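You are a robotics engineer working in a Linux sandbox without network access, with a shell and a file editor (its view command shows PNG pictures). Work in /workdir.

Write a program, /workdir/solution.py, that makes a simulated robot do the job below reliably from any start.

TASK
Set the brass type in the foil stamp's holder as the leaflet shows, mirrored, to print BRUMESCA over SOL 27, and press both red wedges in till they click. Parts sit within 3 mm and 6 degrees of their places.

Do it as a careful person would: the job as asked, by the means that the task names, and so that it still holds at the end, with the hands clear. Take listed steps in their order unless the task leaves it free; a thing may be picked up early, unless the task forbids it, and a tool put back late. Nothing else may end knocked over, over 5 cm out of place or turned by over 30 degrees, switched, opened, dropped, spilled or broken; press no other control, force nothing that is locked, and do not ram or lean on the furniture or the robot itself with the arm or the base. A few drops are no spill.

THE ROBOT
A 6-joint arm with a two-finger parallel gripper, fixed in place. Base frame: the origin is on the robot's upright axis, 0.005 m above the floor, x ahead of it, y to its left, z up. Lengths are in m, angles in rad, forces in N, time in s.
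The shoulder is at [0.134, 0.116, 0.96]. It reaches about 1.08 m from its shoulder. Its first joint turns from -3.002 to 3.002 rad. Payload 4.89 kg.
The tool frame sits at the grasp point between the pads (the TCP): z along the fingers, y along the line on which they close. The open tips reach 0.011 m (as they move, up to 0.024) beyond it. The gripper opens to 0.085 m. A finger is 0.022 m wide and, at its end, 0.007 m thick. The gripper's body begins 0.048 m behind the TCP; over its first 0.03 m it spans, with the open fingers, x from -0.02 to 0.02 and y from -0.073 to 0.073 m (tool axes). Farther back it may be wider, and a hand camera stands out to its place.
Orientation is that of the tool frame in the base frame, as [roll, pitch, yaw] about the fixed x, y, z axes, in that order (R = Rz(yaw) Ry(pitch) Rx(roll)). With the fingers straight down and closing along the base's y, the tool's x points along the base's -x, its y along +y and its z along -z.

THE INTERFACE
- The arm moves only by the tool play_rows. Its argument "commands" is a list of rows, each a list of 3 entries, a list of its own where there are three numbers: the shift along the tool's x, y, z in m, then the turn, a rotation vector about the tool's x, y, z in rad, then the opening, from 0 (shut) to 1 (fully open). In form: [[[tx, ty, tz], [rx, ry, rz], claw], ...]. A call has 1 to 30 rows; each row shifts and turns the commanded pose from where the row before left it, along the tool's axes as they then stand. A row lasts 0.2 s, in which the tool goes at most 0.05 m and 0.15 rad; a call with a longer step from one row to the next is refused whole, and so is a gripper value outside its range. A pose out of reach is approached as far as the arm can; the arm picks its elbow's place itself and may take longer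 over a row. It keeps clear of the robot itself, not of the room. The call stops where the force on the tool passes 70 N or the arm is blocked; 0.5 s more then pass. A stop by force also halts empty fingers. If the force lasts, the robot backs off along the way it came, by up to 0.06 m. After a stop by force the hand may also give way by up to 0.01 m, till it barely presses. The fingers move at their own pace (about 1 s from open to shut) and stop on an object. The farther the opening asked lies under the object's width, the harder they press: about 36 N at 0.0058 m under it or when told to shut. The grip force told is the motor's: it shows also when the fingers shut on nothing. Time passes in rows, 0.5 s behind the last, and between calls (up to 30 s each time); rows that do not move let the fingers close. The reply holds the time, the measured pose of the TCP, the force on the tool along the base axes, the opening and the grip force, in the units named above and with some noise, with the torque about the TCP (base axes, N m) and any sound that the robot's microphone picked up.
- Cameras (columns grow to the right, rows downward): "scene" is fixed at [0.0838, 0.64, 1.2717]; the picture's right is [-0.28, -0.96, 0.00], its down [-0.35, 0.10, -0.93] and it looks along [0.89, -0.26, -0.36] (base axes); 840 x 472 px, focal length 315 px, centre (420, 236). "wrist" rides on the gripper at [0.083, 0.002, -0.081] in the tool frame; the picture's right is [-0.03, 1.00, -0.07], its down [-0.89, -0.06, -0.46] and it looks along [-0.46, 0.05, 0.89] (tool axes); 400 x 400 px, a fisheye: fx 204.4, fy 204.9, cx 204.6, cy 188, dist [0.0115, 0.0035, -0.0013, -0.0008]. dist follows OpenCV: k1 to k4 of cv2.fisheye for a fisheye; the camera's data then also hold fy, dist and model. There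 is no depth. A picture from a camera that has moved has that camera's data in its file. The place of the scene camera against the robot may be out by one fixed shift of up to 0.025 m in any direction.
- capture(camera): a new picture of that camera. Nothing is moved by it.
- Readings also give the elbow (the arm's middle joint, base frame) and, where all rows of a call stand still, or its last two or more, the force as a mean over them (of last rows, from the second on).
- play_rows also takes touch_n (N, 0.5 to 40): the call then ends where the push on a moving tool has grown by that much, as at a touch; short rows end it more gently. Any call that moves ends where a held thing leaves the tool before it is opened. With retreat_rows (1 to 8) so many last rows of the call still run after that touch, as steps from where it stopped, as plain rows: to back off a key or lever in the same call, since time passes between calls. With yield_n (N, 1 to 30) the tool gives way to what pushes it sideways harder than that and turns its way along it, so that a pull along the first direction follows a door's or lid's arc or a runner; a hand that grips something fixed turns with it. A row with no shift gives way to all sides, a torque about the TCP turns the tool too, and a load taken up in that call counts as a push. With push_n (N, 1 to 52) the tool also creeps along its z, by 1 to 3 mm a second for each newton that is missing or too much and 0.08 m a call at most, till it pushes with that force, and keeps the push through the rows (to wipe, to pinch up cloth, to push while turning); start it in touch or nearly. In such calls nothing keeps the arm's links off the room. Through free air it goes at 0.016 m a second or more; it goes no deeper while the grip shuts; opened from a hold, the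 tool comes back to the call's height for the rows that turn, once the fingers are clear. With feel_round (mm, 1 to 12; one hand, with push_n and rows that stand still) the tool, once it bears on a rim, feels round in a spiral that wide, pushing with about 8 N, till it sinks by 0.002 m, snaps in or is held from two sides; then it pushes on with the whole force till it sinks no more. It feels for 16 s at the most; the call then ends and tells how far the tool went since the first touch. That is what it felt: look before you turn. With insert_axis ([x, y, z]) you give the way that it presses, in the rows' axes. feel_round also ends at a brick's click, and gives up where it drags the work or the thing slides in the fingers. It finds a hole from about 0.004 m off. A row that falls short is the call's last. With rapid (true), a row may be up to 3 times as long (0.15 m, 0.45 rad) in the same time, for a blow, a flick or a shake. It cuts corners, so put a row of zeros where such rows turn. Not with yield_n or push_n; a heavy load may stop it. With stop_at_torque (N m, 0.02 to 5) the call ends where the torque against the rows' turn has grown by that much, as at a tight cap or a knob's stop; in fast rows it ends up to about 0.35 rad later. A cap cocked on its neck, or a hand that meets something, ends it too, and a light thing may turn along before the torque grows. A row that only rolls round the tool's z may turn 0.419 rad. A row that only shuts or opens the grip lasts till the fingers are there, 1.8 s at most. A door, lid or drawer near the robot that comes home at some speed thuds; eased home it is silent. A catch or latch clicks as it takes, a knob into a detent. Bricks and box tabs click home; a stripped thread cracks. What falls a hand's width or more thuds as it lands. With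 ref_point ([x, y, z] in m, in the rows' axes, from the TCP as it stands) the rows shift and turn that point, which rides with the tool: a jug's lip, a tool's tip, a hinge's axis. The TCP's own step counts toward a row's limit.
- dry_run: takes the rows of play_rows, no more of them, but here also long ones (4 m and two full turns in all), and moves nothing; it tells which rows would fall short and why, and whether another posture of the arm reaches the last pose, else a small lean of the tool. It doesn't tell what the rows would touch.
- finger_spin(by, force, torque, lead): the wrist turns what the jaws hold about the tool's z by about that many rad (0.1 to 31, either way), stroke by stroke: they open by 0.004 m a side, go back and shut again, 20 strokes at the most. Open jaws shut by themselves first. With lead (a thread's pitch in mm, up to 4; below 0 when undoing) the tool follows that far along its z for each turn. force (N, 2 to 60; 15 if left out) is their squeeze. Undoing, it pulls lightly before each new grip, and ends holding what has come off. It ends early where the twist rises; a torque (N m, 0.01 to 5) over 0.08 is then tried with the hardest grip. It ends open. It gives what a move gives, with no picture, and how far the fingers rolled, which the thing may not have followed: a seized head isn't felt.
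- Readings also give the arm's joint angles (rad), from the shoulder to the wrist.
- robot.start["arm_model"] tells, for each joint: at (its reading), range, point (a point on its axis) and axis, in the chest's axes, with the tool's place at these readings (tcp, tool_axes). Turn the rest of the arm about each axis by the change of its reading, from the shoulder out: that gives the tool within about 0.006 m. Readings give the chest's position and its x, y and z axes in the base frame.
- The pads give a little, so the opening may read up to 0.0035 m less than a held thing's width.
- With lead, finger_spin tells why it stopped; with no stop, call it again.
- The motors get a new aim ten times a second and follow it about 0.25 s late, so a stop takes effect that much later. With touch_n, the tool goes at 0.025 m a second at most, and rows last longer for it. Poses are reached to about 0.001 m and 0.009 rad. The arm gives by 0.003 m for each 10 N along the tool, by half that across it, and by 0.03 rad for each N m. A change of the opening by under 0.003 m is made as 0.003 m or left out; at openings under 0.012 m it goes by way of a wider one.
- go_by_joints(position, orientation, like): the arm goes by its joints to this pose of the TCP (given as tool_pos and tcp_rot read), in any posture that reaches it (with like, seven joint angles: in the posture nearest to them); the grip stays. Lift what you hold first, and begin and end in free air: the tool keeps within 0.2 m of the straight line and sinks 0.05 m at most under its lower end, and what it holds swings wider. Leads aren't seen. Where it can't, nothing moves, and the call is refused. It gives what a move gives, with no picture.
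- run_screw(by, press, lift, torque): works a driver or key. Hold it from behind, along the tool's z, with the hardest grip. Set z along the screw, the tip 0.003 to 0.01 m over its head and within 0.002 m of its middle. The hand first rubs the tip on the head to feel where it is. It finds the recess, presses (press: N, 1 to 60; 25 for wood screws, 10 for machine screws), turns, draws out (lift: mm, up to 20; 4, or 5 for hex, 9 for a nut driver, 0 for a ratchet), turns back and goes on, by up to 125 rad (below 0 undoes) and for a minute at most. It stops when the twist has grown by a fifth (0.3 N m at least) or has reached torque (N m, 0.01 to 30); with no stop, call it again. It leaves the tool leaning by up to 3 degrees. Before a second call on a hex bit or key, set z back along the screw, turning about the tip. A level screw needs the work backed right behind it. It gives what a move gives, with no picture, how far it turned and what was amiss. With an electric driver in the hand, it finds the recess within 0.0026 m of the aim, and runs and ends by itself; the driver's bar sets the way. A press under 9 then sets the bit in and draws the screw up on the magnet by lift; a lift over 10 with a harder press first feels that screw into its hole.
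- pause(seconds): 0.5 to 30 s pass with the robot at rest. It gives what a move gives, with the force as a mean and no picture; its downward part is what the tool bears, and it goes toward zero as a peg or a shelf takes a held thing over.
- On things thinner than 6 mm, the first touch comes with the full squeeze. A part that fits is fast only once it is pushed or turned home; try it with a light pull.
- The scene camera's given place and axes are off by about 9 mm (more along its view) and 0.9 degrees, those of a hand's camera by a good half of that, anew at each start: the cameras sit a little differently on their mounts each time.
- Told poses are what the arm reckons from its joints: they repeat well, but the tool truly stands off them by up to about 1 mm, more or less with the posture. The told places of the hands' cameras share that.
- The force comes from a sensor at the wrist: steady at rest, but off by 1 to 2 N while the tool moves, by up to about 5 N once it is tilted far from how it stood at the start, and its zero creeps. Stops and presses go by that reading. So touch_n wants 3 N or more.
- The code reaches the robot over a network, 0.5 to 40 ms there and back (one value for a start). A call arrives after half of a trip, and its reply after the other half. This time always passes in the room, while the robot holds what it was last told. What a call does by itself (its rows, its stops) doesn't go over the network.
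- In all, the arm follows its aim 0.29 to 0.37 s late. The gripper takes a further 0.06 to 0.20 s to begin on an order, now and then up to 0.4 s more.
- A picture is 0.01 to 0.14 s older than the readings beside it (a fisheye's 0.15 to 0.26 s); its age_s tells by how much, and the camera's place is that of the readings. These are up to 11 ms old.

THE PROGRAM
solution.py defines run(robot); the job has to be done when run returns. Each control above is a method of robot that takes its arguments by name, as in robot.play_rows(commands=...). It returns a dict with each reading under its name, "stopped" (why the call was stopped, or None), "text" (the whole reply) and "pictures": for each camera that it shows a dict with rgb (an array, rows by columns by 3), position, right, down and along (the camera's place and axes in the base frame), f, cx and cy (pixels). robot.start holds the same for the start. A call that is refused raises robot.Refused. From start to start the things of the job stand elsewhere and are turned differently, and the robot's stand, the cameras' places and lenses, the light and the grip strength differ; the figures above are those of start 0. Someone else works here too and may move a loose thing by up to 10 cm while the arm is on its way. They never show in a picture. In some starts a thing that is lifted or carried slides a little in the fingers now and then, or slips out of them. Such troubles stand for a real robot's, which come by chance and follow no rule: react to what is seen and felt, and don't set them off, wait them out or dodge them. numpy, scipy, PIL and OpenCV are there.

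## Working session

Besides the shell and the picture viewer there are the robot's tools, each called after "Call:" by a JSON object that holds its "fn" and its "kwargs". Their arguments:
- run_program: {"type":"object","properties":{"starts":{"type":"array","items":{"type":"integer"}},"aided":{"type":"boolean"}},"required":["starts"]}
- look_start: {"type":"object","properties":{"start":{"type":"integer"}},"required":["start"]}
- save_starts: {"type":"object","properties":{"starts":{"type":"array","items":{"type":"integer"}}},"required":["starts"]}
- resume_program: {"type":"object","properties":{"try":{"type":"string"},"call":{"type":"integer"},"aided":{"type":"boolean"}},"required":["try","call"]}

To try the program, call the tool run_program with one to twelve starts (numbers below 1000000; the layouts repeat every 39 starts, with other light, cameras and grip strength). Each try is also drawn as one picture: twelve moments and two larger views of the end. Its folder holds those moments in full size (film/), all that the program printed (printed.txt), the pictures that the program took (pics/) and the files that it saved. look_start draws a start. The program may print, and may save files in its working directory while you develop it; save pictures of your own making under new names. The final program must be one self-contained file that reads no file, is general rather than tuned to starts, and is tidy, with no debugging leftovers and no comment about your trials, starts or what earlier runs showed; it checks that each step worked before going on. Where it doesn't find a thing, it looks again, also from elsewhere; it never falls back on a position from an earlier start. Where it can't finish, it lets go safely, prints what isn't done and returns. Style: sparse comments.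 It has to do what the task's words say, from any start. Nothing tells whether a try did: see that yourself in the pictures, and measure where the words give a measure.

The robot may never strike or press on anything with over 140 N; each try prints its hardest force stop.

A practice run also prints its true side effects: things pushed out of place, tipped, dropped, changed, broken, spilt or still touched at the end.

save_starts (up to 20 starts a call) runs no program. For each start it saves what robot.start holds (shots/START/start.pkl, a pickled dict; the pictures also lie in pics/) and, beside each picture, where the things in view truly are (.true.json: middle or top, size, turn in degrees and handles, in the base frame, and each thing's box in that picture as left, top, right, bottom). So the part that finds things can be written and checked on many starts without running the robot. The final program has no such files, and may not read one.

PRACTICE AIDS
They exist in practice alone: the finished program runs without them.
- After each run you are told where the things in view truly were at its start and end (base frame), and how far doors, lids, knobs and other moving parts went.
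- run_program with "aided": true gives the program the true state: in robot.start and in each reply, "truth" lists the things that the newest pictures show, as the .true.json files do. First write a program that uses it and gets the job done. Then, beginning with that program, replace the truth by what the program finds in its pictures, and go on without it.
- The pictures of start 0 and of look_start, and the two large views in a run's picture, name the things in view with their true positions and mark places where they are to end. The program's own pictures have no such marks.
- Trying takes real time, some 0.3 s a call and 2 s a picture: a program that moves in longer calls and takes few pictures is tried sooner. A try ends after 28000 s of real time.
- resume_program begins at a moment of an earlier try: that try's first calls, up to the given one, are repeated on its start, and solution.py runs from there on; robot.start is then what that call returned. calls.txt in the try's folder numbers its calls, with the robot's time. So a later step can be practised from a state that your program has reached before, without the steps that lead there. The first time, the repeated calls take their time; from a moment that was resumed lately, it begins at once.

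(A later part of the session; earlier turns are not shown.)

```bash
cd /workdir && cat dev/p0_head.py dev/p1_arm.py dev/p2_cam.py dev/p3_holder.py
```

```text
"""Sets the brass type BRUMESCA / SOL 27 in the foil stamp's holder and locks both lines with their wedges."""
from collections import Counter
from functools import cached_property, lru_cache
from itertools import islice, product

import cv2
import numpy as np
from numpy.linalg import norm
from scipy.ndimage import binary_fill_holes, map_coordinates
from scipy.spatial.transform import Rotation
UP = np.array([0.0, 0.0, 1.0])
FULL_OPEN = 0.085


class Trouble(Exception):
    pass


class Missing(Trouble):
    pass


def turn(axis, angle):
    R, i, j = np.eye(3), (axis + 1) % 3, (axis + 2) % 3
    R[i, i] = R[j, j] = np.cos(angle)
    R[i, j], R[j, i] = -np.sin(angle), np.sin(angle)
    return R


def spin(vector):
    return Rotation.from_rotvec(vector).as_matrix()


def rotvec(R):
    return Rotation.from_matrix(R).as_rotvec()


def wrap(angle):
    return (angle + np.pi) % (2 * np.pi) - np.pi


def heading(v):
    return np.arctan2(v[1], v[0])


def pointing(yaw, lean=0.0):
    """Fingers down, the camera's side towards yaw; a positive lean raises the camera."""
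    return turn(2, yaw) @ np.diag([1.0, -1.0, -1.0]) @ turn(1, lean)


def tip_reach(opening):
    return np.interp(opening, [0, 0.02, 0.04, 0.06, 0.085], [0.0236, 0.0232, 0.0215, 0.018, 0.011])


class Arm:
    """Keeps the commanded pose (aim) beside the measured one and turns goals into rows."""

    def __init__(self, robot):
        self.robot = robot
        start = robot.start
        model = start["arm_model"]
        point, axis = np.array(model["point"]), np.array(model["axis"])
        self.shoulder = np.array(start["chest position"]) + point[0]
        self.offset = (point[6] - point[0]) @ axis[1]
        self.span = sum(norm(np.cross(point[b] - point[a], axis[1])) for a, b in ((1, 3), (3, 4)))
        self.wrist_link = abs((point[6] - point[4]) @ axis[5])
        self.hand_link = abs((np.array(model["tcp"]) - point[5]) @ axis[6])
        self.clicks = 0
        self.read(start)
        self.opening = min(self.width, FULL_OPEN)
        self.aim_p, self.aim_R = self.p, self.R

    def read(self, reply):
        self.reply = reply
        self.p = np.array(reply["tool_pos"])
        self.R = Rotation.from_euler("xyz", reply["tcp_rot"]).as_matrix()
        self.force = np.array(reply["force"])
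        self.width = reply["grip_width"]
        self.clicks += any(sound in str(reply.get("heard")) for sound in ("snap", "click"))

    def posture(self, p, R):
        """Base turn, the wrist's distance out, TCP height, and the three wrist angles."""
        c = p - self.hand_link * R[:, 2] - self.shoulder
        out = np.sqrt(max(c[0] ** 2 + c[1] ** 2 - self.offset ** 2, 1e-6))
        base = heading(c) - np.arctan2(self.offset, out)
        M = turn(2, -base) @ R * [-1, 1, -1]
        pitch, side, roll = np.arctan2(M[0, 2], M[2, 2]), -np.arcsin(np.clip(M[1, 2], -1, 1)), np.arctan2(M[1, 0], M[1, 1])
        return np.array([base, out - self.wrist_link * np.cos(pitch), p[2], pitch, side, roll])

    def pose(self, posture):
        base, out, height, pitch, side, roll = posture
        R = turn(2, base) @ turn(1, pitch) @ turn(0, side) @ turn(2, roll) * [-1, 1, -1]
        p = self.shoulder + turn(2, base) @ [out + self.wrist_link * np.cos(pitch), self.offset, 0]
        p = p + self.hand_link * R[:, 2]
        return np.array([p[0], p[1], height]), R

    def reaches(self, p, R):
        _, out, _, pitch, side, roll = self.posture(p, R)
        rise = p[2] - self.hand_link * R[2, 2] + self.wrist_link * np.sin(pitch) - self.shoulder[2]
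        return 0.16 < np.hypot(out, rise) < self.span - 0.005 and abs(roll) < 2.95 and abs(side) < 1.25

    def links(self, p, R):
        """Points along the wrist and the forearm."""
        base, _, _, pitch, _, _ = self.posture(p, R)
        outer = p - self.hand_link * R[:, 2]
        inner = outer - self.wrist_link * (turn(2, base) @ turn(1, pitch))[:, 0]
        forearm = inner - self.offset * turn(2, base)[:, 1]
        return np.array([outer, inner, (inner + forearm) / 2, forearm, 0.85 * forearm + 0.15 * self.shoulder])

    def path(self, goal, start=None, step=0.04):
        a = self.posture(*(start or (self.aim_p, self.aim_R)))
        b = self.posture(*goal)
        probe = [self.pose(a + (b - a) * t) for t in np.linspace(0, 1, 7)]
        rows = 6 * max(max(norm(q[0] - p[0]) / step, norm(rotvec(p[1].T @ q[1])) / 0.135)
                       for p, q in zip(probe, probe[1:]))
        n = max(1, int(np.ceil(rows - 1e-6)))
        return [self.pose(a + (b - a) * (i + 1) / n) for i in range(n)]

    def play(self, poses, **options):
        """Follows the poses; True if the arm was stopped or fell short."""
        for first in range(0, len(poses), 30):
            chain = [(self.aim_p, self.aim_R)] + poses[first:first + 30]
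            rows = [[(Ra.T @ (pb - pa)).tolist(), rotvec(Ra.T @ Rb).tolist(), float(self.opening / FULL_OPEN)]
                    for (pa, Ra), (pb, Rb) in zip(chain, chain[1:])]
            self.read(self.robot.play_rows(commands=rows, **options))
            self.aim_p, self.aim_R = chain[-1]
            if self.reply["stopped"]:
                self.aim_p, self.aim_R = self.stop_pose(chain)
                return True
            if "out of reach" in self.reply["text"] and norm(self.p - self.aim_p) > 0.004:
                self.aim_p, self.aim_R = self.p, self.R
                return True
        if "push_n" in options or norm(self.p - self.aim_p) > 0.006 or norm(rotvec(self.R.T @ self.aim_R)) > 0.04:
            self.aim_p, self.aim_R = self.p, self.R
        return False

    def stop_pose(self, chain):
        if "row's line" not in self.reply["stopped"]:
            return self.p, self.R
        options = []
        for (pa, Ra), (pb, Rb) in zip(chain, chain[1:]):
            t = np.clip((self.p - pa) @ (pb - pa) / (norm(pb - pa) ** 2 + 1e-12), 0, 1)
            options.append((pa + t * (pb - pa), Ra @ spin(t * rotvec(Ra.T @ Rb))))
        return min(options, key=lambda o: norm(o[0] - self.p) + 0.1 * norm(rotvec(o[1].T @ self.R)))

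    def go(self, p, R=None, step=0.04, rest=0, **options):
        goal = (np.array(p, float), self.aim_R if R is None else R)
        return self.play(self.path(goal, step=step) + [goal] * rest, **options)

    def shift(self, by, **options):
        return self.go(self.aim_p + by, **options)

    def reach(self, p, R=None, **options):
        """Goes to a pose nearby, allowing for how far the tool now stands off its aim."""
        self.aim_p = self.p + np.clip(0.3 * (self.aim_p - self.p), -0.0003, 0.0003)
        self.aim_R = self.aim_R @ spin(0.3 * rotvec(self.aim_R.T @ self.R))
        return self.go(p, R, **options)

    def grip(self, opening, rest=0):
        self.opening = opening
        self.play([(self.aim_p, self.aim_R)] * (1 + rest))
class Camera:
    """The hand camera's lens and its place in the tool frame."""

    def __init__(self, picture, p, R):
        self.f = np.array([picture["f"], picture["fy"]])
        self.centre = np.array([picture["cx"], picture["cy"]])
        self.dist = np.array(picture["dist"])
        axes = np.column_stack([picture["right"], picture["down"], picture["along"]])
        self.told = R.T @ (picture["position"] - p), spin(rotvec(R.T @ axes))
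        self.correct(np.zeros(6))
        rows, columns = picture["rgb"].shape[:2]
        xy = (np.dstack(np.meshgrid(np.arange(columns), np.arange(rows))) - self.centre) / self.f
        radius = norm(xy, axis=2) + 1e-9
        angle = radius
        for _ in range(8):
            angle = radius / self.stretch(np.minimum(angle, 1.3))
        self.rays = np.dstack([xy * (np.sin(angle) / radius)[..., None], np.cos(angle)])
        lit = cv2.medianBlur(picture["rgb"].max(axis=2), 5) > 30
        self.field = angle < np.percentile(angle[lit], 99.5) - 0.02

    def correct(self, error):
        self.error = error
        self.place, self.axes = self.told[0] + error[:3], spin(error[3:]) @ self.told[1]

    def stretch(self, angle):
        return 1 + angle ** 2 * np.polyval(self.dist[::-1], angle ** 2)

    def pixels(self, tool_points):
        q = (tool_points - self.place) @ self.axes
        radius = np.hypot(q[..., 0], q[..., 1]) + 1e-12
        angle = np.minimum(np.arctan2(radius, q[..., 2]), 1.6)
        return self.centre + self.f * q[..., :2] * (angle * self.stretch(angle) / radius)[..., None]

    def clear_of_hand(self, opening, margin):
        d = self.rays @ self.axes.T
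        clear = self.field.copy()
        tip = tip_reach(opening)
        for x in np.linspace(-0.0115, 0.0115, 7):
            q = self.place + d * ((x - self.place[0]) / np.minimum(d[..., 0], -1e-6))[..., None]
            y, back = abs(q[..., 1]) - opening / 2, tip + margin - q[..., 2]
            clear &= ~((back > 0) & (y > -margin) & (y < 0.008 + 0.15 * back + margin))
        return clear & ~((back > 0.034) & (y > -margin - 0.6 * (back - 0.034))) & (q[..., 2] > margin - 0.046)


class View:
    def __init__(self, camera, rgb, p, R, opening):
        self.camera, self.p, self.R, self.opening = camera, p, R, opening
        self.rgb = rgb.astype(np.float32)
        self.grey = self.rgb.mean(axis=2)
        self.warm = self.rgb[..., :2].mean(axis=2)
        self.clear = camera.clear_of_hand(opening, 0.0012 if camera.error.any() else 0.007)
        self.free = self.clear

    @property
    def eye(self):
        return self.p + self.R @ self.camera.place

    @property
    @lru_cache(maxsize=1)
    def tones(self):
        """The picture at twice its size, as red, green and blue against the bench's own."""
        usable = self.clear & (blur(self.rgb, 1.5).max(axis=2) < 243)
        bench = np.median(self.rgb[usable & (self.grey >= np.percentile(self.grey[usable], 70))], axis=0)
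        rgb = cv2.resize(blur(self.rgb, 0.6), None, fx=2, fy=2)
        tones = (rgb + 12) / (bench + 12)
        return np.moveaxis(np.where(rgb > 248, tones.max(axis=2, keepdims=True), tones), 2, 0)

    @cached_property
    def plain(self):
        r, g, b = self.tones
        return (r < 1.13 * g) & (g < 1.13 * b)

    @cached_property
    def masks(self):
        def grown(core, chroma):
            pale = chroma > np.maximum(0.11, 0.5 * cv2.dilate(chroma, np.ones((7, 7))))
            pale = cv2.morphologyEx((core | pale).astype(np.uint8), cv2.MORPH_CLOSE, np.ones((5, 5)))
            labels = cv2.connectedComponents(pale)[1]
            return binary_fill_holes(np.isin(labels, np.unique(labels[core])) & (pale > 0)).astype(np.uint8)

        r, g, b = self.tones
        reddish = np.log(r / g) > 1.5 * np.log(g / b)
        return {"brass": grown((g > 1.27 * b) & (r > 1.4 * b) & ~reddish, (np.minimum(r, g) - b) * ~reddish),
                "red": grown((r > 1.43 * g) & reddish, (r - np.maximum(g, b)) * reddish)}

    @cached_property
    def depths(self):
        """How many pixels each place lies inside a patch of each colour; negative outside."""
        def inside(mask):
            return np.maximum(cv2.distanceTransform(mask, cv2.DIST_L2, 5) - 0.5, 0).clip(max=200) / 2
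        return {colour: cv2.resize(inside(mask) - inside(1 - mask), None, fx=0.5, fy=0.5, interpolation=cv2.INTER_AREA)
                for colour, mask in self.masks.items()}

    @cached_property
    def solids(self):
        """Like depths, with notches, glare and the type's dark faces counted in."""
        r, g, b = (cv2.resize(tone, None, fx=0.5, fy=0.5, interpolation=cv2.INTER_AREA) for tone in self.tones)
        letter = cv2.distanceTransform(np.uint8((np.minimum(r, g) - b < 0.1) | (g < 0.6)), cv2.DIST_L2, 5)
        face = (letter == 0) | ((letter < 12) & (g < 0.5) & (r > 0.94 * b))
        _, labels, stats, _ = cv2.connectedComponentsWithStats(np.uint8(self.grey > 225))
        glare = (self.grey > 238) & (stats[labels, 4] < 1200)
        solids = {}
        for colour, depth in self.depths.items():
            mask = (depth > 0) | (glare & (depth > -20)) | (face & (colour == "brass"))
            grown = cv2.distanceTransform(np.uint8(~mask), cv2.DIST_L2, 5) < 6.5
            solids[colour] = cv2.distanceTransform(np.uint8(grown), cv2.DIST_L2, 5) - 6.5
        return solids

    def pixels(self, points):
        return self.camera.pixels((points - self.p) @ self.R)

    def sample(self, image, points):
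        """The image's values at a grid of points, and which of them are in view."""
        uv = self.pixels(points).astype(np.float32)
        seen = cv2.remap(self.clear.astype(np.uint8), uv, None, cv2.INTER_NEAREST) > 0
        return cv2.remap(image, uv, None, cv2.INTER_CUBIC), seen

    def on_level(self, column, row, height):
        d = self.camera.rays[row, column] @ (self.R @ self.camera.axes).T
        return self.eye + d * ((height - self.eye[2]) / np.minimum(d[..., 2], -1e-3))[..., None]


def grid(centre, axes, columns, rows, pitch):
    u, v = np.meshgrid((np.arange(columns) - (columns - 1) / 2) * pitch, (np.arange(rows) - (rows - 1) / 2) * pitch)
    return centre + u[..., None] * axes[:, 0] + v[..., None] * axes[:, 1]


def blur(image, sigma):
    return cv2.GaussianBlur(image.astype(np.float32), (0, 0), sigma)


def solve(residual, x, scale, prior=None, rounds=3, step=1e-5):
    """Gauss-Newton with Cauchy weights; prior is (mean, weight) for each unknown."""
    x = np.array(x, float)
    mean, weight = prior or (x, np.full(len(x), 1e-2))
    hold = np.diag(np.square(weight))
    for _ in range(rounds):
        r = residual(x)
        J = np.column_stack([(residual(x + e) - residual(x - e)) / (2 * step) for e in np.eye(len(x)) * step])
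        dx = np.zeros(len(x))
        for _ in range(6):
            Jw = J.T / (1 + ((r + J @ dx) / scale) ** 2)
            dx = -np.linalg.solve(Jw @ J + hold, Jw @ r + hold @ (x - mean))
        x = x + dx
    return x


def find_edges(view, image, points, along, towards, reach, contrast):
    """For each model point, the nearby pixel where the image rises most in the given direction."""
    uv = view.pixels(points)
    t = view.pixels(points + along * 1e-4) - uv
    n = np.column_stack([t[:, 1], -t[:, 0]]) / (norm(t, axis=1)[:, None] + 1e-12)
    n *= np.sign(np.sum(n * (view.pixels(points + towards * 1e-4) - uv), axis=1))[:, None]
    steps = np.arange(-reach - 0.75, reach + 0.76, 0.25)
    line = (uv[:, None] + n[:, None] * steps[:, None]).astype(np.float32)
    profile = map_coordinates(image, [line[..., 1], line[..., 0]], order=3)
    rise = profile[:, 4:] - profile[:, :-4]
    i, k = np.arange(len(uv)), rise[:, 1:-1].argmax(axis=1) + 1
    a, b, c = rise[i, k - 1], rise[i, k], rise[i, k + 1]
    offset = steps[k + 2] + 0.25 * np.clip(0.5 * (a - c) / np.minimum(a - 2 * b + c, -1e-9), -1, 1)
    seen = cv2.remap(view.clear.astype(np.uint8), line, None, cv2.INTER_NEAREST).all(axis=1)
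    return uv + n * offset[:, None], n, seen & (b > contrast) & (b >= a) & (b >= c), seen
# The holder's frame: on the bench under its middle, x away from the wedges, y towards the long channel.
PLATE = (0.0998, 0.0498, 0.012)
EAR = (0.1216, 0.011, 0.0043)
RAIL_TOP, RAIL_INNER, RAIL_OUTER, END_RAIL = 0.021, 0.0115, 0.0155, 0.0054
CHANNELS = ((0.027, 0.0733), (-0.027, 0.057))
MARK, MARK_HALF = 0.0085, 0.006

# The leaflet's frame: on the bench in the middle of its front edge. The drawings' corners are in mm on its face.
LEAFLET_SIZE, LEAFLET_LEAN = (0.42, 0.195, 0.265), 0.47
DRAWINGS = (((33, 16), (168, 16), (168, 85), (33, 85)), ((-168, 39), (-48, 15), (-36, 72), (-152, 93)))


def from_frame(pose, points):
    return pose[:3] + np.asarray(points) @ turn(2, pose[3]).T


def into_frame(pose, points):
    return (points - pose[:3]) @ turn(2, pose[3])


def holder_edges(eye):
    """Points on the edges seen from eye: place, direction, the lighter side, and kind (plate, rail, red mark)."""
    edges = []

    def add(axis, lighter, at, low, high, z, kind):
        n = max(3, int((high - low) / 0.004))
        e = np.zeros((n, 10))
        e[:, axis], e[:, 1 - axis], e[:, 2] = at, np.linspace(low, high, n), z
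        e[:, 4 - axis], e[:, 6 + axis], e[:, 9] = 1, lighter, kind
        edges.append(e)

    for s in (-1, 1):
        def outside(axis, at, z):
            return s * (eye[axis] - at) / (eye[2] - z)

        if outside(0, s * PLATE[0], PLATE[2]) < 0.03:
            add(0, s, s * PLATE[0], -0.045, -0.02, PLATE[2], 0)
            add(0, s, s * PLATE[0], 0.02, 0.045, PLATE[2], 0)
        if -0.6 < outside(1, s * PLATE[1], PLATE[2]) < 0.03:
            add(1, s, s * PLATE[1], -0.094, 0.094, PLATE[2], 0)
        if outside(0, s * EAR[0], EAR[2]) < 0.03:
            add(0, s, s * EAR[0], -0.008, 0.008, EAR[2], 0)
        for y, half in CHANNELS:
            if s * y < 0 or -0.6 < outside(1, y + s * RAIL_OUTER, RAIL_TOP) < 0.3:
                add(1, -s, y + s * RAIL_OUTER, -half, half, RAIL_TOP, 1)
            if outside(1, y + s * RAIL_INNER, RAIL_TOP) < 0.8:
                add(1, s, y + s * RAIL_INNER, 0.003 - half, half - 0.003, RAIL_TOP, 1)
            add(0, -s, s * (half + END_RAIL), y - 0.012, y + 0.012, RAIL_TOP, 1)
            if outside(0, s * half, RAIL_TOP) < 0.8:
                add(0, s, s * half, y - 0.008, y + 0.008, RAIL_TOP, 1)
            mark = MARK - half
            if abs(eye[1] - y) < 0.7 * eye[2] and (s > 0 or eye[0] > mark):
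                add(0, -s, mark + s * MARK_HALF, y - 0.004, y + 0.004, PLATE[2], 2)
    return np.vstack(edges)


def band(image, pitch):
    return blur(image, 1.0) - blur(image, 0.012 / pitch)


def holder_pattern(yaw, pitch, eye):
    n = int(0.132 / pitch) * 2 + 1
    rim = grid(RAIL_TOP * UP, turn(2, -yaw), 3 * n, 3 * n, pitch / 3)
    eye = turn(2, -yaw) @ eye

    def box(y, a, b, z):
        q = eye + (rim - eye) * (eye[2] - z) / (eye[2] - RAIL_TOP)
        return (abs(q[..., 0]) < a) & (abs(q[..., 1] - y) < b)

    def shrink(image):
        return cv2.resize(image.astype(np.float32), (n, n), interpolation=cv2.INTER_AREA)

    shade = np.where(box(0, *PLATE) | box(0, *PLATE[:2], 0) | box(0, *EAR), 0.4, 1.0)
    for y, half in CHANNELS:
        shade[box(y, half + END_RAIL, RAIL_OUTER, RAIL_TOP) & ~box(y, half, RAIL_INNER, RAIL_TOP)] = 1.05
    area = shrink(box(0, 0.118, 0.064, 0.008))
    pattern = band(shrink(shade), pitch) * area
    return pattern / norm(pattern), area


def match_holder(view, centre, size, yaws, pitch):
    """The best match of the holder's look within a square of the bench: score and pose."""
    n = int(size / pitch)
    points = grid(centre + RAIL_TOP * UP, np.eye(3), n, n, pitch)
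    image, seen = view.sample(view.grey, points)
    weight = seen.astype(np.float32)
    fill = blur(image * weight, 5) / (blur(weight, 5) + 1e-4)
    image = band(np.where(seen, image, fill), pitch) * weight
    best = (-1.0, None)
    for yaw in yaws:
        pattern, area = holder_pattern(yaw, pitch, view.eye - centre)
        score = cv2.filter2D(image, -1, pattern) / np.sqrt(cv2.filter2D(image * image + 9, -1, area))
        _, top, _, (u, v) = cv2.minMaxLoc(score)
        if top > best[0]:
            best = top, np.array([*points[v, u, :2], centre[2], yaw])
    return best


def trace_holder(view, pose, reach):
    R = turn(2, pose[3])
    edges = holder_edges((view.eye - pose[:3]) @ R)
    parts, in_view = [], 0
    for image, e in ((view.grey, edges[edges[:, 9] < 2]), (view.rgb[..., 0] - view.rgb[..., 1], edges[edges[:, 9] == 2])):
        if len(e):
            uv, n, found, seen = find_edges(view, blur(image, 0.7), from_frame(pose, e[:, :3]),
                                            e[:, 3:6] @ R.T, e[:, 6:9] @ R.T, reach, 5)
            parts.append(np.column_stack([e[:, :3], uv, n, e[:, 9]])[found])
            in_view += seen.sum()
    return np.vstack(parts), in_view


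def edge_errors(view, pose, trace):
    return np.sum((view.pixels(from_frame(pose, trace[:, :3])) - trace[:, 3:5]) * trace[:, 5:7], axis=1)


def fit_holder(view, pose, reaches=(4, 3, 2), firm=(1, 1, 30, 1)):
    """The holder's pose from one view, and the share of its edges that agree."""
    prior = (pose, np.array(firm, float))
    for reach in reaches:
        trace, in_view = trace_holder(view, pose, reach)
        pose = solve(lambda x: edge_errors(view, x, trace), pose, reach / 4, prior)
    return pose, np.sum(abs(edge_errors(view, pose, trace)) < 0.8) / max(in_view, 60)


def calibrate(views, poses, height):
    """Fits the camera's mounting error and the holder's pose to several views of the holder."""
    camera = views[0].camera
    x = np.concatenate([camera.error, poses[0], [0, 0]])
    x[8] = height
    mean = np.concatenate([np.zeros(6), x[6:]])
    weight = np.array([200] * 3 + [100] * 3 + [1, 1, 3e4, 1, 1, 1], float)

    def residual(x):
        camera.correct(x[:6])
        spread = np.array([x[10], x[11], 0])
        return np.concatenate([edge_errors(v, x[6:10], t) + spread[t[:, 7].astype(int)] for v, t in zip(views, traces)])

    for reach, scale in ((2, 10), (3, 1), (2, 0.4)):
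        traces = [trace_holder(v, pose, reach)[0] for v, pose in zip(views, poses)]
        x = solve(residual, x, scale, (mean, weight))
        misfit = np.median(abs(residual(x)))
        poses = [x[6:10]] * len(views)
    return x[6:10], misfit


def find_leaflet(views, holder):
    """The pose of the leaflet's stand, from the outlines of the two dark drawings on it."""
    quads = np.array(DRAWINGS) / 1000
    sides = np.roll(quads, -1, axis=1) - quads
    outward = sides[..., ::-1] * [1, -1] / norm(sides, axis=2, keepdims=True)
    face = turn(0, np.pi / 2 - LEAFLET_LEAN)[:, :2]
    pose = np.append(from_frame(holder, [0, 0.14, 0]), holder[3])
    for step, counts in ((0.01, (16, 8, 5)), (0.004, (3, 3, 3)), (0.0015, (3, 3, 3))):
        rims = np.array([[quads + t * sides + s * (0.6 * step + 0.001) * outward for t in (0.1, 0.25, 0.75, 0.9)]
                         for s in (1, -1)]).reshape(-1, 2) @ face.T
        poses = [np.append(from_frame(pose, [i * step, j * step, 0]), pose[3] + 6 * k * step)
                 for i, j, k in product(*(range(-n, n + 1) for n in counts))]
        points = np.array([from_frame(option, rims) for option in poses])
        total = count = 0
        for view in views:
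            (light, dark), seen = (np.split(a, 2, axis=1) for a in view.sample(np.log(blur(view.grey, 0.7) + 10), points))
            total += np.sum(np.clip(light - dark, -0.5, 0.5) * np.all(seen, axis=0), axis=1)
            count += np.all(seen, axis=0).sum(axis=1)
        contrast = total / (count + 20)
        pose = poses[contrast.argmax()]
    return pose, contrast.max()
```

```bash
cd /workdir && cat dev/p4_type.py dev/p5_solid.py dev/p6_survey.py
```

```text
def arc(x, y, rx, ry, start, end):
    return [(x + rx * np.cos(a), y + ry * np.sin(a)) for a in np.radians(np.linspace(start, end, 25))]


# Strokes in mm as they print; the faces carry them mirrored. P and 4 are the spare sorts.
STROKES = {
    "A": [[(-4.5, -6.7), (0, 6.7), (4.5, -6.7)], [(-3.2, -3), (3.2, -3)]],
    "B": [[(-4.5, -6.7), (-4.5, 6.7)] + arc(0.4, 3.3, 3.3, 3.4, 90, -90) + [(-4.5, -0.1)]
          + arc(0.9, -3.4, 3.5, 3.3, 90, -90) + [(-4.5, -6.7)]],
    "C": [arc(0.3, 0, 4.8, 6.7, 41, 319)],
    "E": [[(4.4, 6.7), (-4.5, 6.7), (-4.5, -6.7), (4.4, -6.7)], [(-4.5, 0), (2.6, 0)]],
    "L": [[(-4.5, 6.7), (-4.5, -6.7), (4.5, -6.7)]],
    "M": [[(-4.9, -6.7), (-4.9, 6.7), (0, -2.1), (4.9, 6.7), (4.9, -6.7)]],
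    "O": [arc(0, 0, 4.6, 6.7, 0, 360)],
    "P": [[(-4.5, -6.7), (-4.5, 6.7)] + arc(0.7, 3.1, 3.7, 3.6, 90, -90) + [(-4.5, -0.5)]],
    "R": [[(-4.5, -6.7), (-4.5, 6.7)] + arc(0.8, 3.35, 3.5, 3.35, 90, -90) + [(-4.5, 0)], [(0.4, 0), (4.5, -6.7)]],
    "S": [arc(0, 3.35, 4.3, 3.35, 20, 270) + arc(0, -3.35, 4.3, 3.35, 90, -160)],
    "U": [[(-4.5, 6.7)] + arc(0, -2.3, 4.5, 4.4, 180, 360) + [(4.5, 6.7)]],
    "2": [arc(0, 2.8, 4.3, 3.9, 165, -40) + [(-4.5, -6.7), (4.5, -6.7)]],
    "4": [[(2.8, -6.7), (2.8, 6.7), (-4.5, -3.2), (5.0, -3.2)]],
    "7": [[(-4.5, 6.7), (4.5, 6.7), (-1.4, -6.7)]],
}
FACE_PITCH, FACE_SIZE = 0.0006, 43
RELIEF, STROKE_WIDTH = 1.7, 2.35


def unit(values):
    values = values - values.mean()
    return values / (norm(values) + 1e-6)


def face_area(yaw):
    q = grid(np.zeros(3), turn(2, -yaw), FACE_SIZE, FACE_SIZE, FACE_PITCH)
    return (abs(q[..., 0]) < 0.008) & (abs(q[..., 1]) < 0.01)


def face_pattern(sort, yaw, slope, softness):
    """A face with its raised letter, seen from the grid's x side at a slope and blurred by softness mm."""
    n, scale = 4 * FACE_SIZE, 0.004 / FACE_PITCH
    image = np.full((n, n), 150, np.uint8)

    def drawn(points, height=0.0):
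        xy = (np.array(points) * [-1, 1]) @ turn(2, yaw)[:2, :2].T - [height * slope, 0]
        return np.int32(np.round((xy * scale + (n - 1) / 2) * 16))

    cv2.fillPoly(image, [drawn([(-7.3, -9.2), (7.3, -9.2), (7.3, 9.2), (-7.3, 9.2)])], 0, shift=4)
    for height, shade in ((0, 190), (RELIEF, 255)):
        cv2.polylines(image, [drawn(s, height) for s in STROKES[sort]], False, shade, round(STROKE_WIDTH * scale), shift=4)
    image = cv2.resize(image.astype(np.float32), (FACE_SIZE, FACE_SIZE), interpolation=cv2.INTER_AREA)
    sigma = softness * scale / 4
    return cv2.GaussianBlur(image, (0, 0), sigma * np.hypot(1, slope), sigmaY=sigma)


@lru_cache(maxsize=None)
def face_bank(slope, softness):
    yaws = np.radians(np.arange(0, 360, 10))
    areas = np.array([face_area(yaw).ravel() for yaw in yaws])
    patterns = np.zeros((len(STROKES),) + areas.shape, np.float32)
    for (i, sort), (j, yaw) in product(enumerate(STROKES), enumerate(yaws)):
        patterns[i, j, areas[j]] = unit(face_pattern(sort, yaw, slope, softness).ravel()[areas[j]])
    return yaws, areas.astype(np.float32), patterns


def sight_on(view, point, normal):
    """Axes on a face with x towards the camera, the slope of the line of sight, and the blur there in mm."""
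    d = view.eye - point
    y = np.cross(normal, d) + 1e-9
    axes = np.column_stack([np.cross(y, normal), y, normal * norm(y)]) / norm(y)
    return axes, min(norm(y) / max(d @ normal, 1e-3), 2.0), 3.6 * norm(d)


def fit_face(view, sort, middle, R):
    """Shifts and turns a face in its plane till it matches best: correlation, middle and axes."""
    axes, slope, softness = sight_on(view, middle, R[:, 2])
    yaw = heading(R[:, 0] @ axes)

    def sample(x):
        return view.sample(view.warm, grid(middle + axes[:, :2] @ x[:2], axes @ turn(2, 100 * x[2]),
                                           FACE_SIZE, FACE_SIZE, FACE_PITCH))

    area = face_area(yaw)
    seen = sample(np.zeros(3))[1] & area
    if seen.sum() < 0.6 * area.sum():
        return 0.0, middle, R
    pattern = unit(face_pattern(sort, yaw, slope, softness)[seen])
    x = solve(lambda x: unit(sample(x)[0][seen]) - pattern, np.zeros(3), 1.0, rounds=4, step=1e-4)
    return float(unit(sample(x)[0][seen]) @ pattern), middle + axes[:, :2] @ x[:2], axes @ turn(2, yaw + 100 * x[2])


def read_face(view, near, normal=UP, shifts=8):
    """The likeliest readings of a face around a point, best first: correlation, middle, axes and sort."""
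    axes, slope, softness = sight_on(view, near, normal)
    n, half = FACE_SIZE + 2 * shifts, FACE_SIZE // 2
    points = grid(near, axes, n, n, FACE_PITCH)
    image = view.sample(view.warm, points)[0]
    windows = np.lib.stride_tricks.sliding_window_view(image - image.mean(), (FACE_SIZE, FACE_SIZE))
    windows = windows.reshape(-1, FACE_SIZE ** 2).T
    yaws, areas, patterns = face_bank(min(round(slope / 0.4), 3) * 0.4, 0.5 if softness < 0.7 else 0.9)
    count = areas.sum(axis=1)[:, None]
    spread = np.sqrt(np.maximum(areas @ windows ** 2 - (areas @ windows) ** 2 / count, 0) + 16 * count)
    scores = (patterns.reshape(-1, FACE_SIZE ** 2) @ windows).reshape(len(STROKES), len(yaws), -1) / spread
    peaks = scores.max(axis=2)
    peaks[(peaks < np.roll(peaks, 1, axis=1)) | (peaks < np.roll(peaks, -1, axis=1))] = 0
    middles, sorts = points[half:-half, half:-half].reshape(-1, 3), list(STROKES)
    readings = [(*fit_face(view, sorts[i], middles[scores[i, j].argmax()], axes @ turn(2, yaws[j])), sorts[i])
                for i, j in zip(*np.unravel_index(np.argsort(-peaks, axis=None)[:4], peaks.shape))]
    return sorted(readings, key=lambda r: -r[0])
# A part's frame: at its middle, x along the line of type, y towards the letter's top, z out of the face or head.
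BLANK, WEDGE, SLUG = "blank", "wedge", "slug"
REVERSIBLE = ("S", "O", BLANK, WEDGE)
FIELD = 0.0105


def colour_of(sort):
    return "red" if sort == WEDGE else "brass"


@lru_cache(maxsize=None)
def corners(sort):
    profile = {WEDGE: [(0.008, 0.0105), (0.0065, -0.0045), (0.00475, -0.0105)],
               BLANK: [(0.008, 0.009), (0.008, -0.009)]}.get(sort, [(0.008, FIELD), (0.008, -0.012)])
    return np.array([(side * x, y, z) for x, z in profile for side in (-1, 1) for y in (-0.01, 0.01)])


def rest_height(sort, R):
    depths = -corners(sort) @ R[2]
    return (depths if sort == WEDGE else abs(depths)).max()


def attitudes(sort):
    if sort == WEDGE:
        return [turn(1, np.pi / 2 - 0.1), np.eye(3), turn(0, np.pi / 2), turn(0, np.pi)]
    return [turn(0, np.pi * (sort == SLUG)), turn(1, np.pi / 2), turn(0, np.pi / 2)]


def outline(view, sort, p, R):
    uv = view.pixels(p + corners(sort) @ R.T)
    middle = uv.mean(axis=0)
    a = uv[cv2.convexHull(uv.astype(np.float32), returnPoints=False).ravel()] - middle
    normals = (np.roll(a, -1, axis=0) - a)[:, ::-1] * [1, -1]
    angles = np.linspace(0, 2 * np.pi, 48, endpoint=False)
    spokes = np.column_stack([np.cos(angles), np.sin(angles)])
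    return middle + spokes / (spokes @ normals.T / (np.sum(normals * a, axis=1) + 1e-12)).max(axis=1)[:, None]


def outline_errors(view, sort, p, R):
    """How far inside its colour's patch each point of a part's outline lies, in pixels, and which can be judged."""
    at = outline(view, sort, p, R).T[::-1]
    return map_coordinates(view.depths[colour_of(sort)], at, order=1), map_coordinates(view.free, at, order=0)


def fit_solid(view, sort, p, R, turning=True):
    """Slides and turns a part onto its outline: misfit in pixels, middle and axes."""
    seen = outline_errors(view, sort, p, R)[1]
    if seen.sum() < 14:
        return 2.5, p, R

    def posed(x):
        return p + [x[0], x[1], 0], turn(2, 100 * x[2] * turning) @ R

    def residual(x):
        return outline_errors(view, sort, *posed(x))[0][seen] - 150 * x[3]

    x = np.zeros(4)
    for scale, rounds in ((3.0, 3), (0.7, 2)):
        x = solve(residual, x, scale, (x * [1, 1, 1, 0], np.full(4, 1000.0)), rounds, 1e-4)
    return (float(np.mean(np.minimum(abs(residual(x)), 2.5))), *posed(x))


def square_up(view, sort, near):
    """A part's middle, and the heading of one of its sides."""
    fits = [fit_solid(view, sort, near, turn(2, yaw) @ attitudes(sort)[0]) for yaw in np.arange(6) * np.pi / 6]
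    _, p, R = min(fits, key=lambda fit: fit[0])
    return p, heading(R[:, 1])


def resting_poses(sorts, p, yaw, ground):
    return [(sort, np.array([p[0], p[1], ground + rest_height(sort, R)]), turn(2, yaw + quarter * np.pi / 2) @ R)
            for sort in sorts for R in attitudes(sort) for quarter in range(4 if sort == WEDGE else 2)]
BENCH_GUESS = 0.74


class Rig:
    """The arm with its hand camera, and the holder as they have found it."""

    def __init__(self, robot):
        self.robot, self.arm = robot, Arm(robot)
        self.camera = Camera(robot.start["pictures"]["wrist"], self.arm.p, self.arm.R)
        self.holder = self.leaflet = None

    def picture(self):
        rgb = self.robot.capture(camera="wrist")["pictures"]["wrist"]["rgb"]
        return View(self.camera, rgb, self.arm.p, self.arm.R, self.arm.width)

    def view_from(self, p, R):
        self.arm.go(p, R, rest=1)
        return self.picture()

    def polar(self, bearing, distance, height):
        return self.arm.shoulder * [1, 1, 0] + turn(2, bearing) @ [distance, 0, height]

    def find_holder(self, swivel):
        ahead = heading(self.arm.p - self.arm.shoulder)
        for bearings in (ahead + np.array([0, 0.5, -0.5]), np.linspace(-0.7, 1.6, 6), np.linspace(1.4, -0.5, 5)):
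            guesses = []
            for bearing in np.clip(bearings + swivel, -0.95, 1.75):
                view = self.view_from(self.polar(bearing, 0.62, BENCH_GUESS + 0.28), pointing(bearing + np.pi, -0.3))
                score, pose = match_holder(view, self.polar(bearing, 0.72, BENCH_GUESS), 0.8,
                                           bearing + np.radians(np.arange(-150, 20, 4)), 0.003)
                pose, agreement = fit_holder(view, pose)
                guesses.append((score + agreement, pose))
            for _, pose in sorted(guesses, key=lambda g: -g[0])[:2]:
                bearing = np.clip(heading(pose[:3] - self.arm.shoulder), -0.95, 1.75)
                view = self.view_from(self.polar(bearing, 0.66, BENCH_GUESS + 0.24), pointing(bearing + np.pi, -0.25))
                score, pose = match_holder(view, np.array([*pose[:2], BENCH_GUESS]), 0.36,
                                           pose[3] + np.radians(np.arange(-8, 9, 2)), 0.002)
                pose, agreement = fit_holder(view, pose)
                if score > 0.5 and agreement > 0.5:
                    return pose
        raise Trouble("the holder is not to be seen")

    def feel_bench(self, pose):
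        """The bench's height, from a light touch on the holder's plate."""
        arm = self.arm
        arm.opening = 0.0
        arm.go(from_frame(pose, [0.081, CHANNELS[1][0], 0.065]), pointing(pose[3] - np.pi / 2), rest=4)
        touched = arm.shift(-0.05 * UP, step=0.0015, touch_n=4)
        height = arm.p[2] - tip_reach(0) - PLATE[2]
        arm.shift(0.05 * UP)
        if not touched or abs(height - pose[2]) > 0.015:
            raise Trouble("the holder's plate is not where it was seen")
        return height

    def locate(self):
        """Finds the holder and the leaflet and calibrates the camera on them; returns the views taken."""
        for swivel in (0, 0.3, -0.3):
            self.camera.correct(np.zeros(6))
            try:
                return self.measure(self.find_holder(swivel / 2), swivel)
            except Trouble as trouble:
                print(trouble)
        raise Trouble("the holder and the leaflet could not be located")

    def measure(self, pose, swivel):
        views, poses = [], []
        for yaw, height in ((0, 0.13), (-1.57, 0.1), (-0.8, 0.08), (1.57, 0.1), (0.8, 0.08), (0, 0.07)):
            R = pointing(pose[3] - np.pi / 2 + np.clip(yaw + swivel, -1.57, 1.57))
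            views.append(self.view_from(pose[:3] + height * UP - 0.02 * R[:, 0], R))
            guess = match_holder(views[-1], pose[:3], 0.3, [pose[3]], 0.0015)[1]
            poses.append(fit_holder(views[-1], guess, (6, 4, 3, 2))[0])
            pose = poses[0]
        pose, _ = calibrate(views, poses, np.median([p[2] for p in poses]))
        self.holder, misfit = calibrate(views, [pose] * len(views), self.feel_bench(pose))
        if misfit > 0.6:
            raise Trouble("the views of the holder do not agree")
        self.leaflet, contrast = find_leaflet(views, self.holder)
        if contrast < 0.2:
            raise Trouble("the leaflet is not to be seen")
        return views
```

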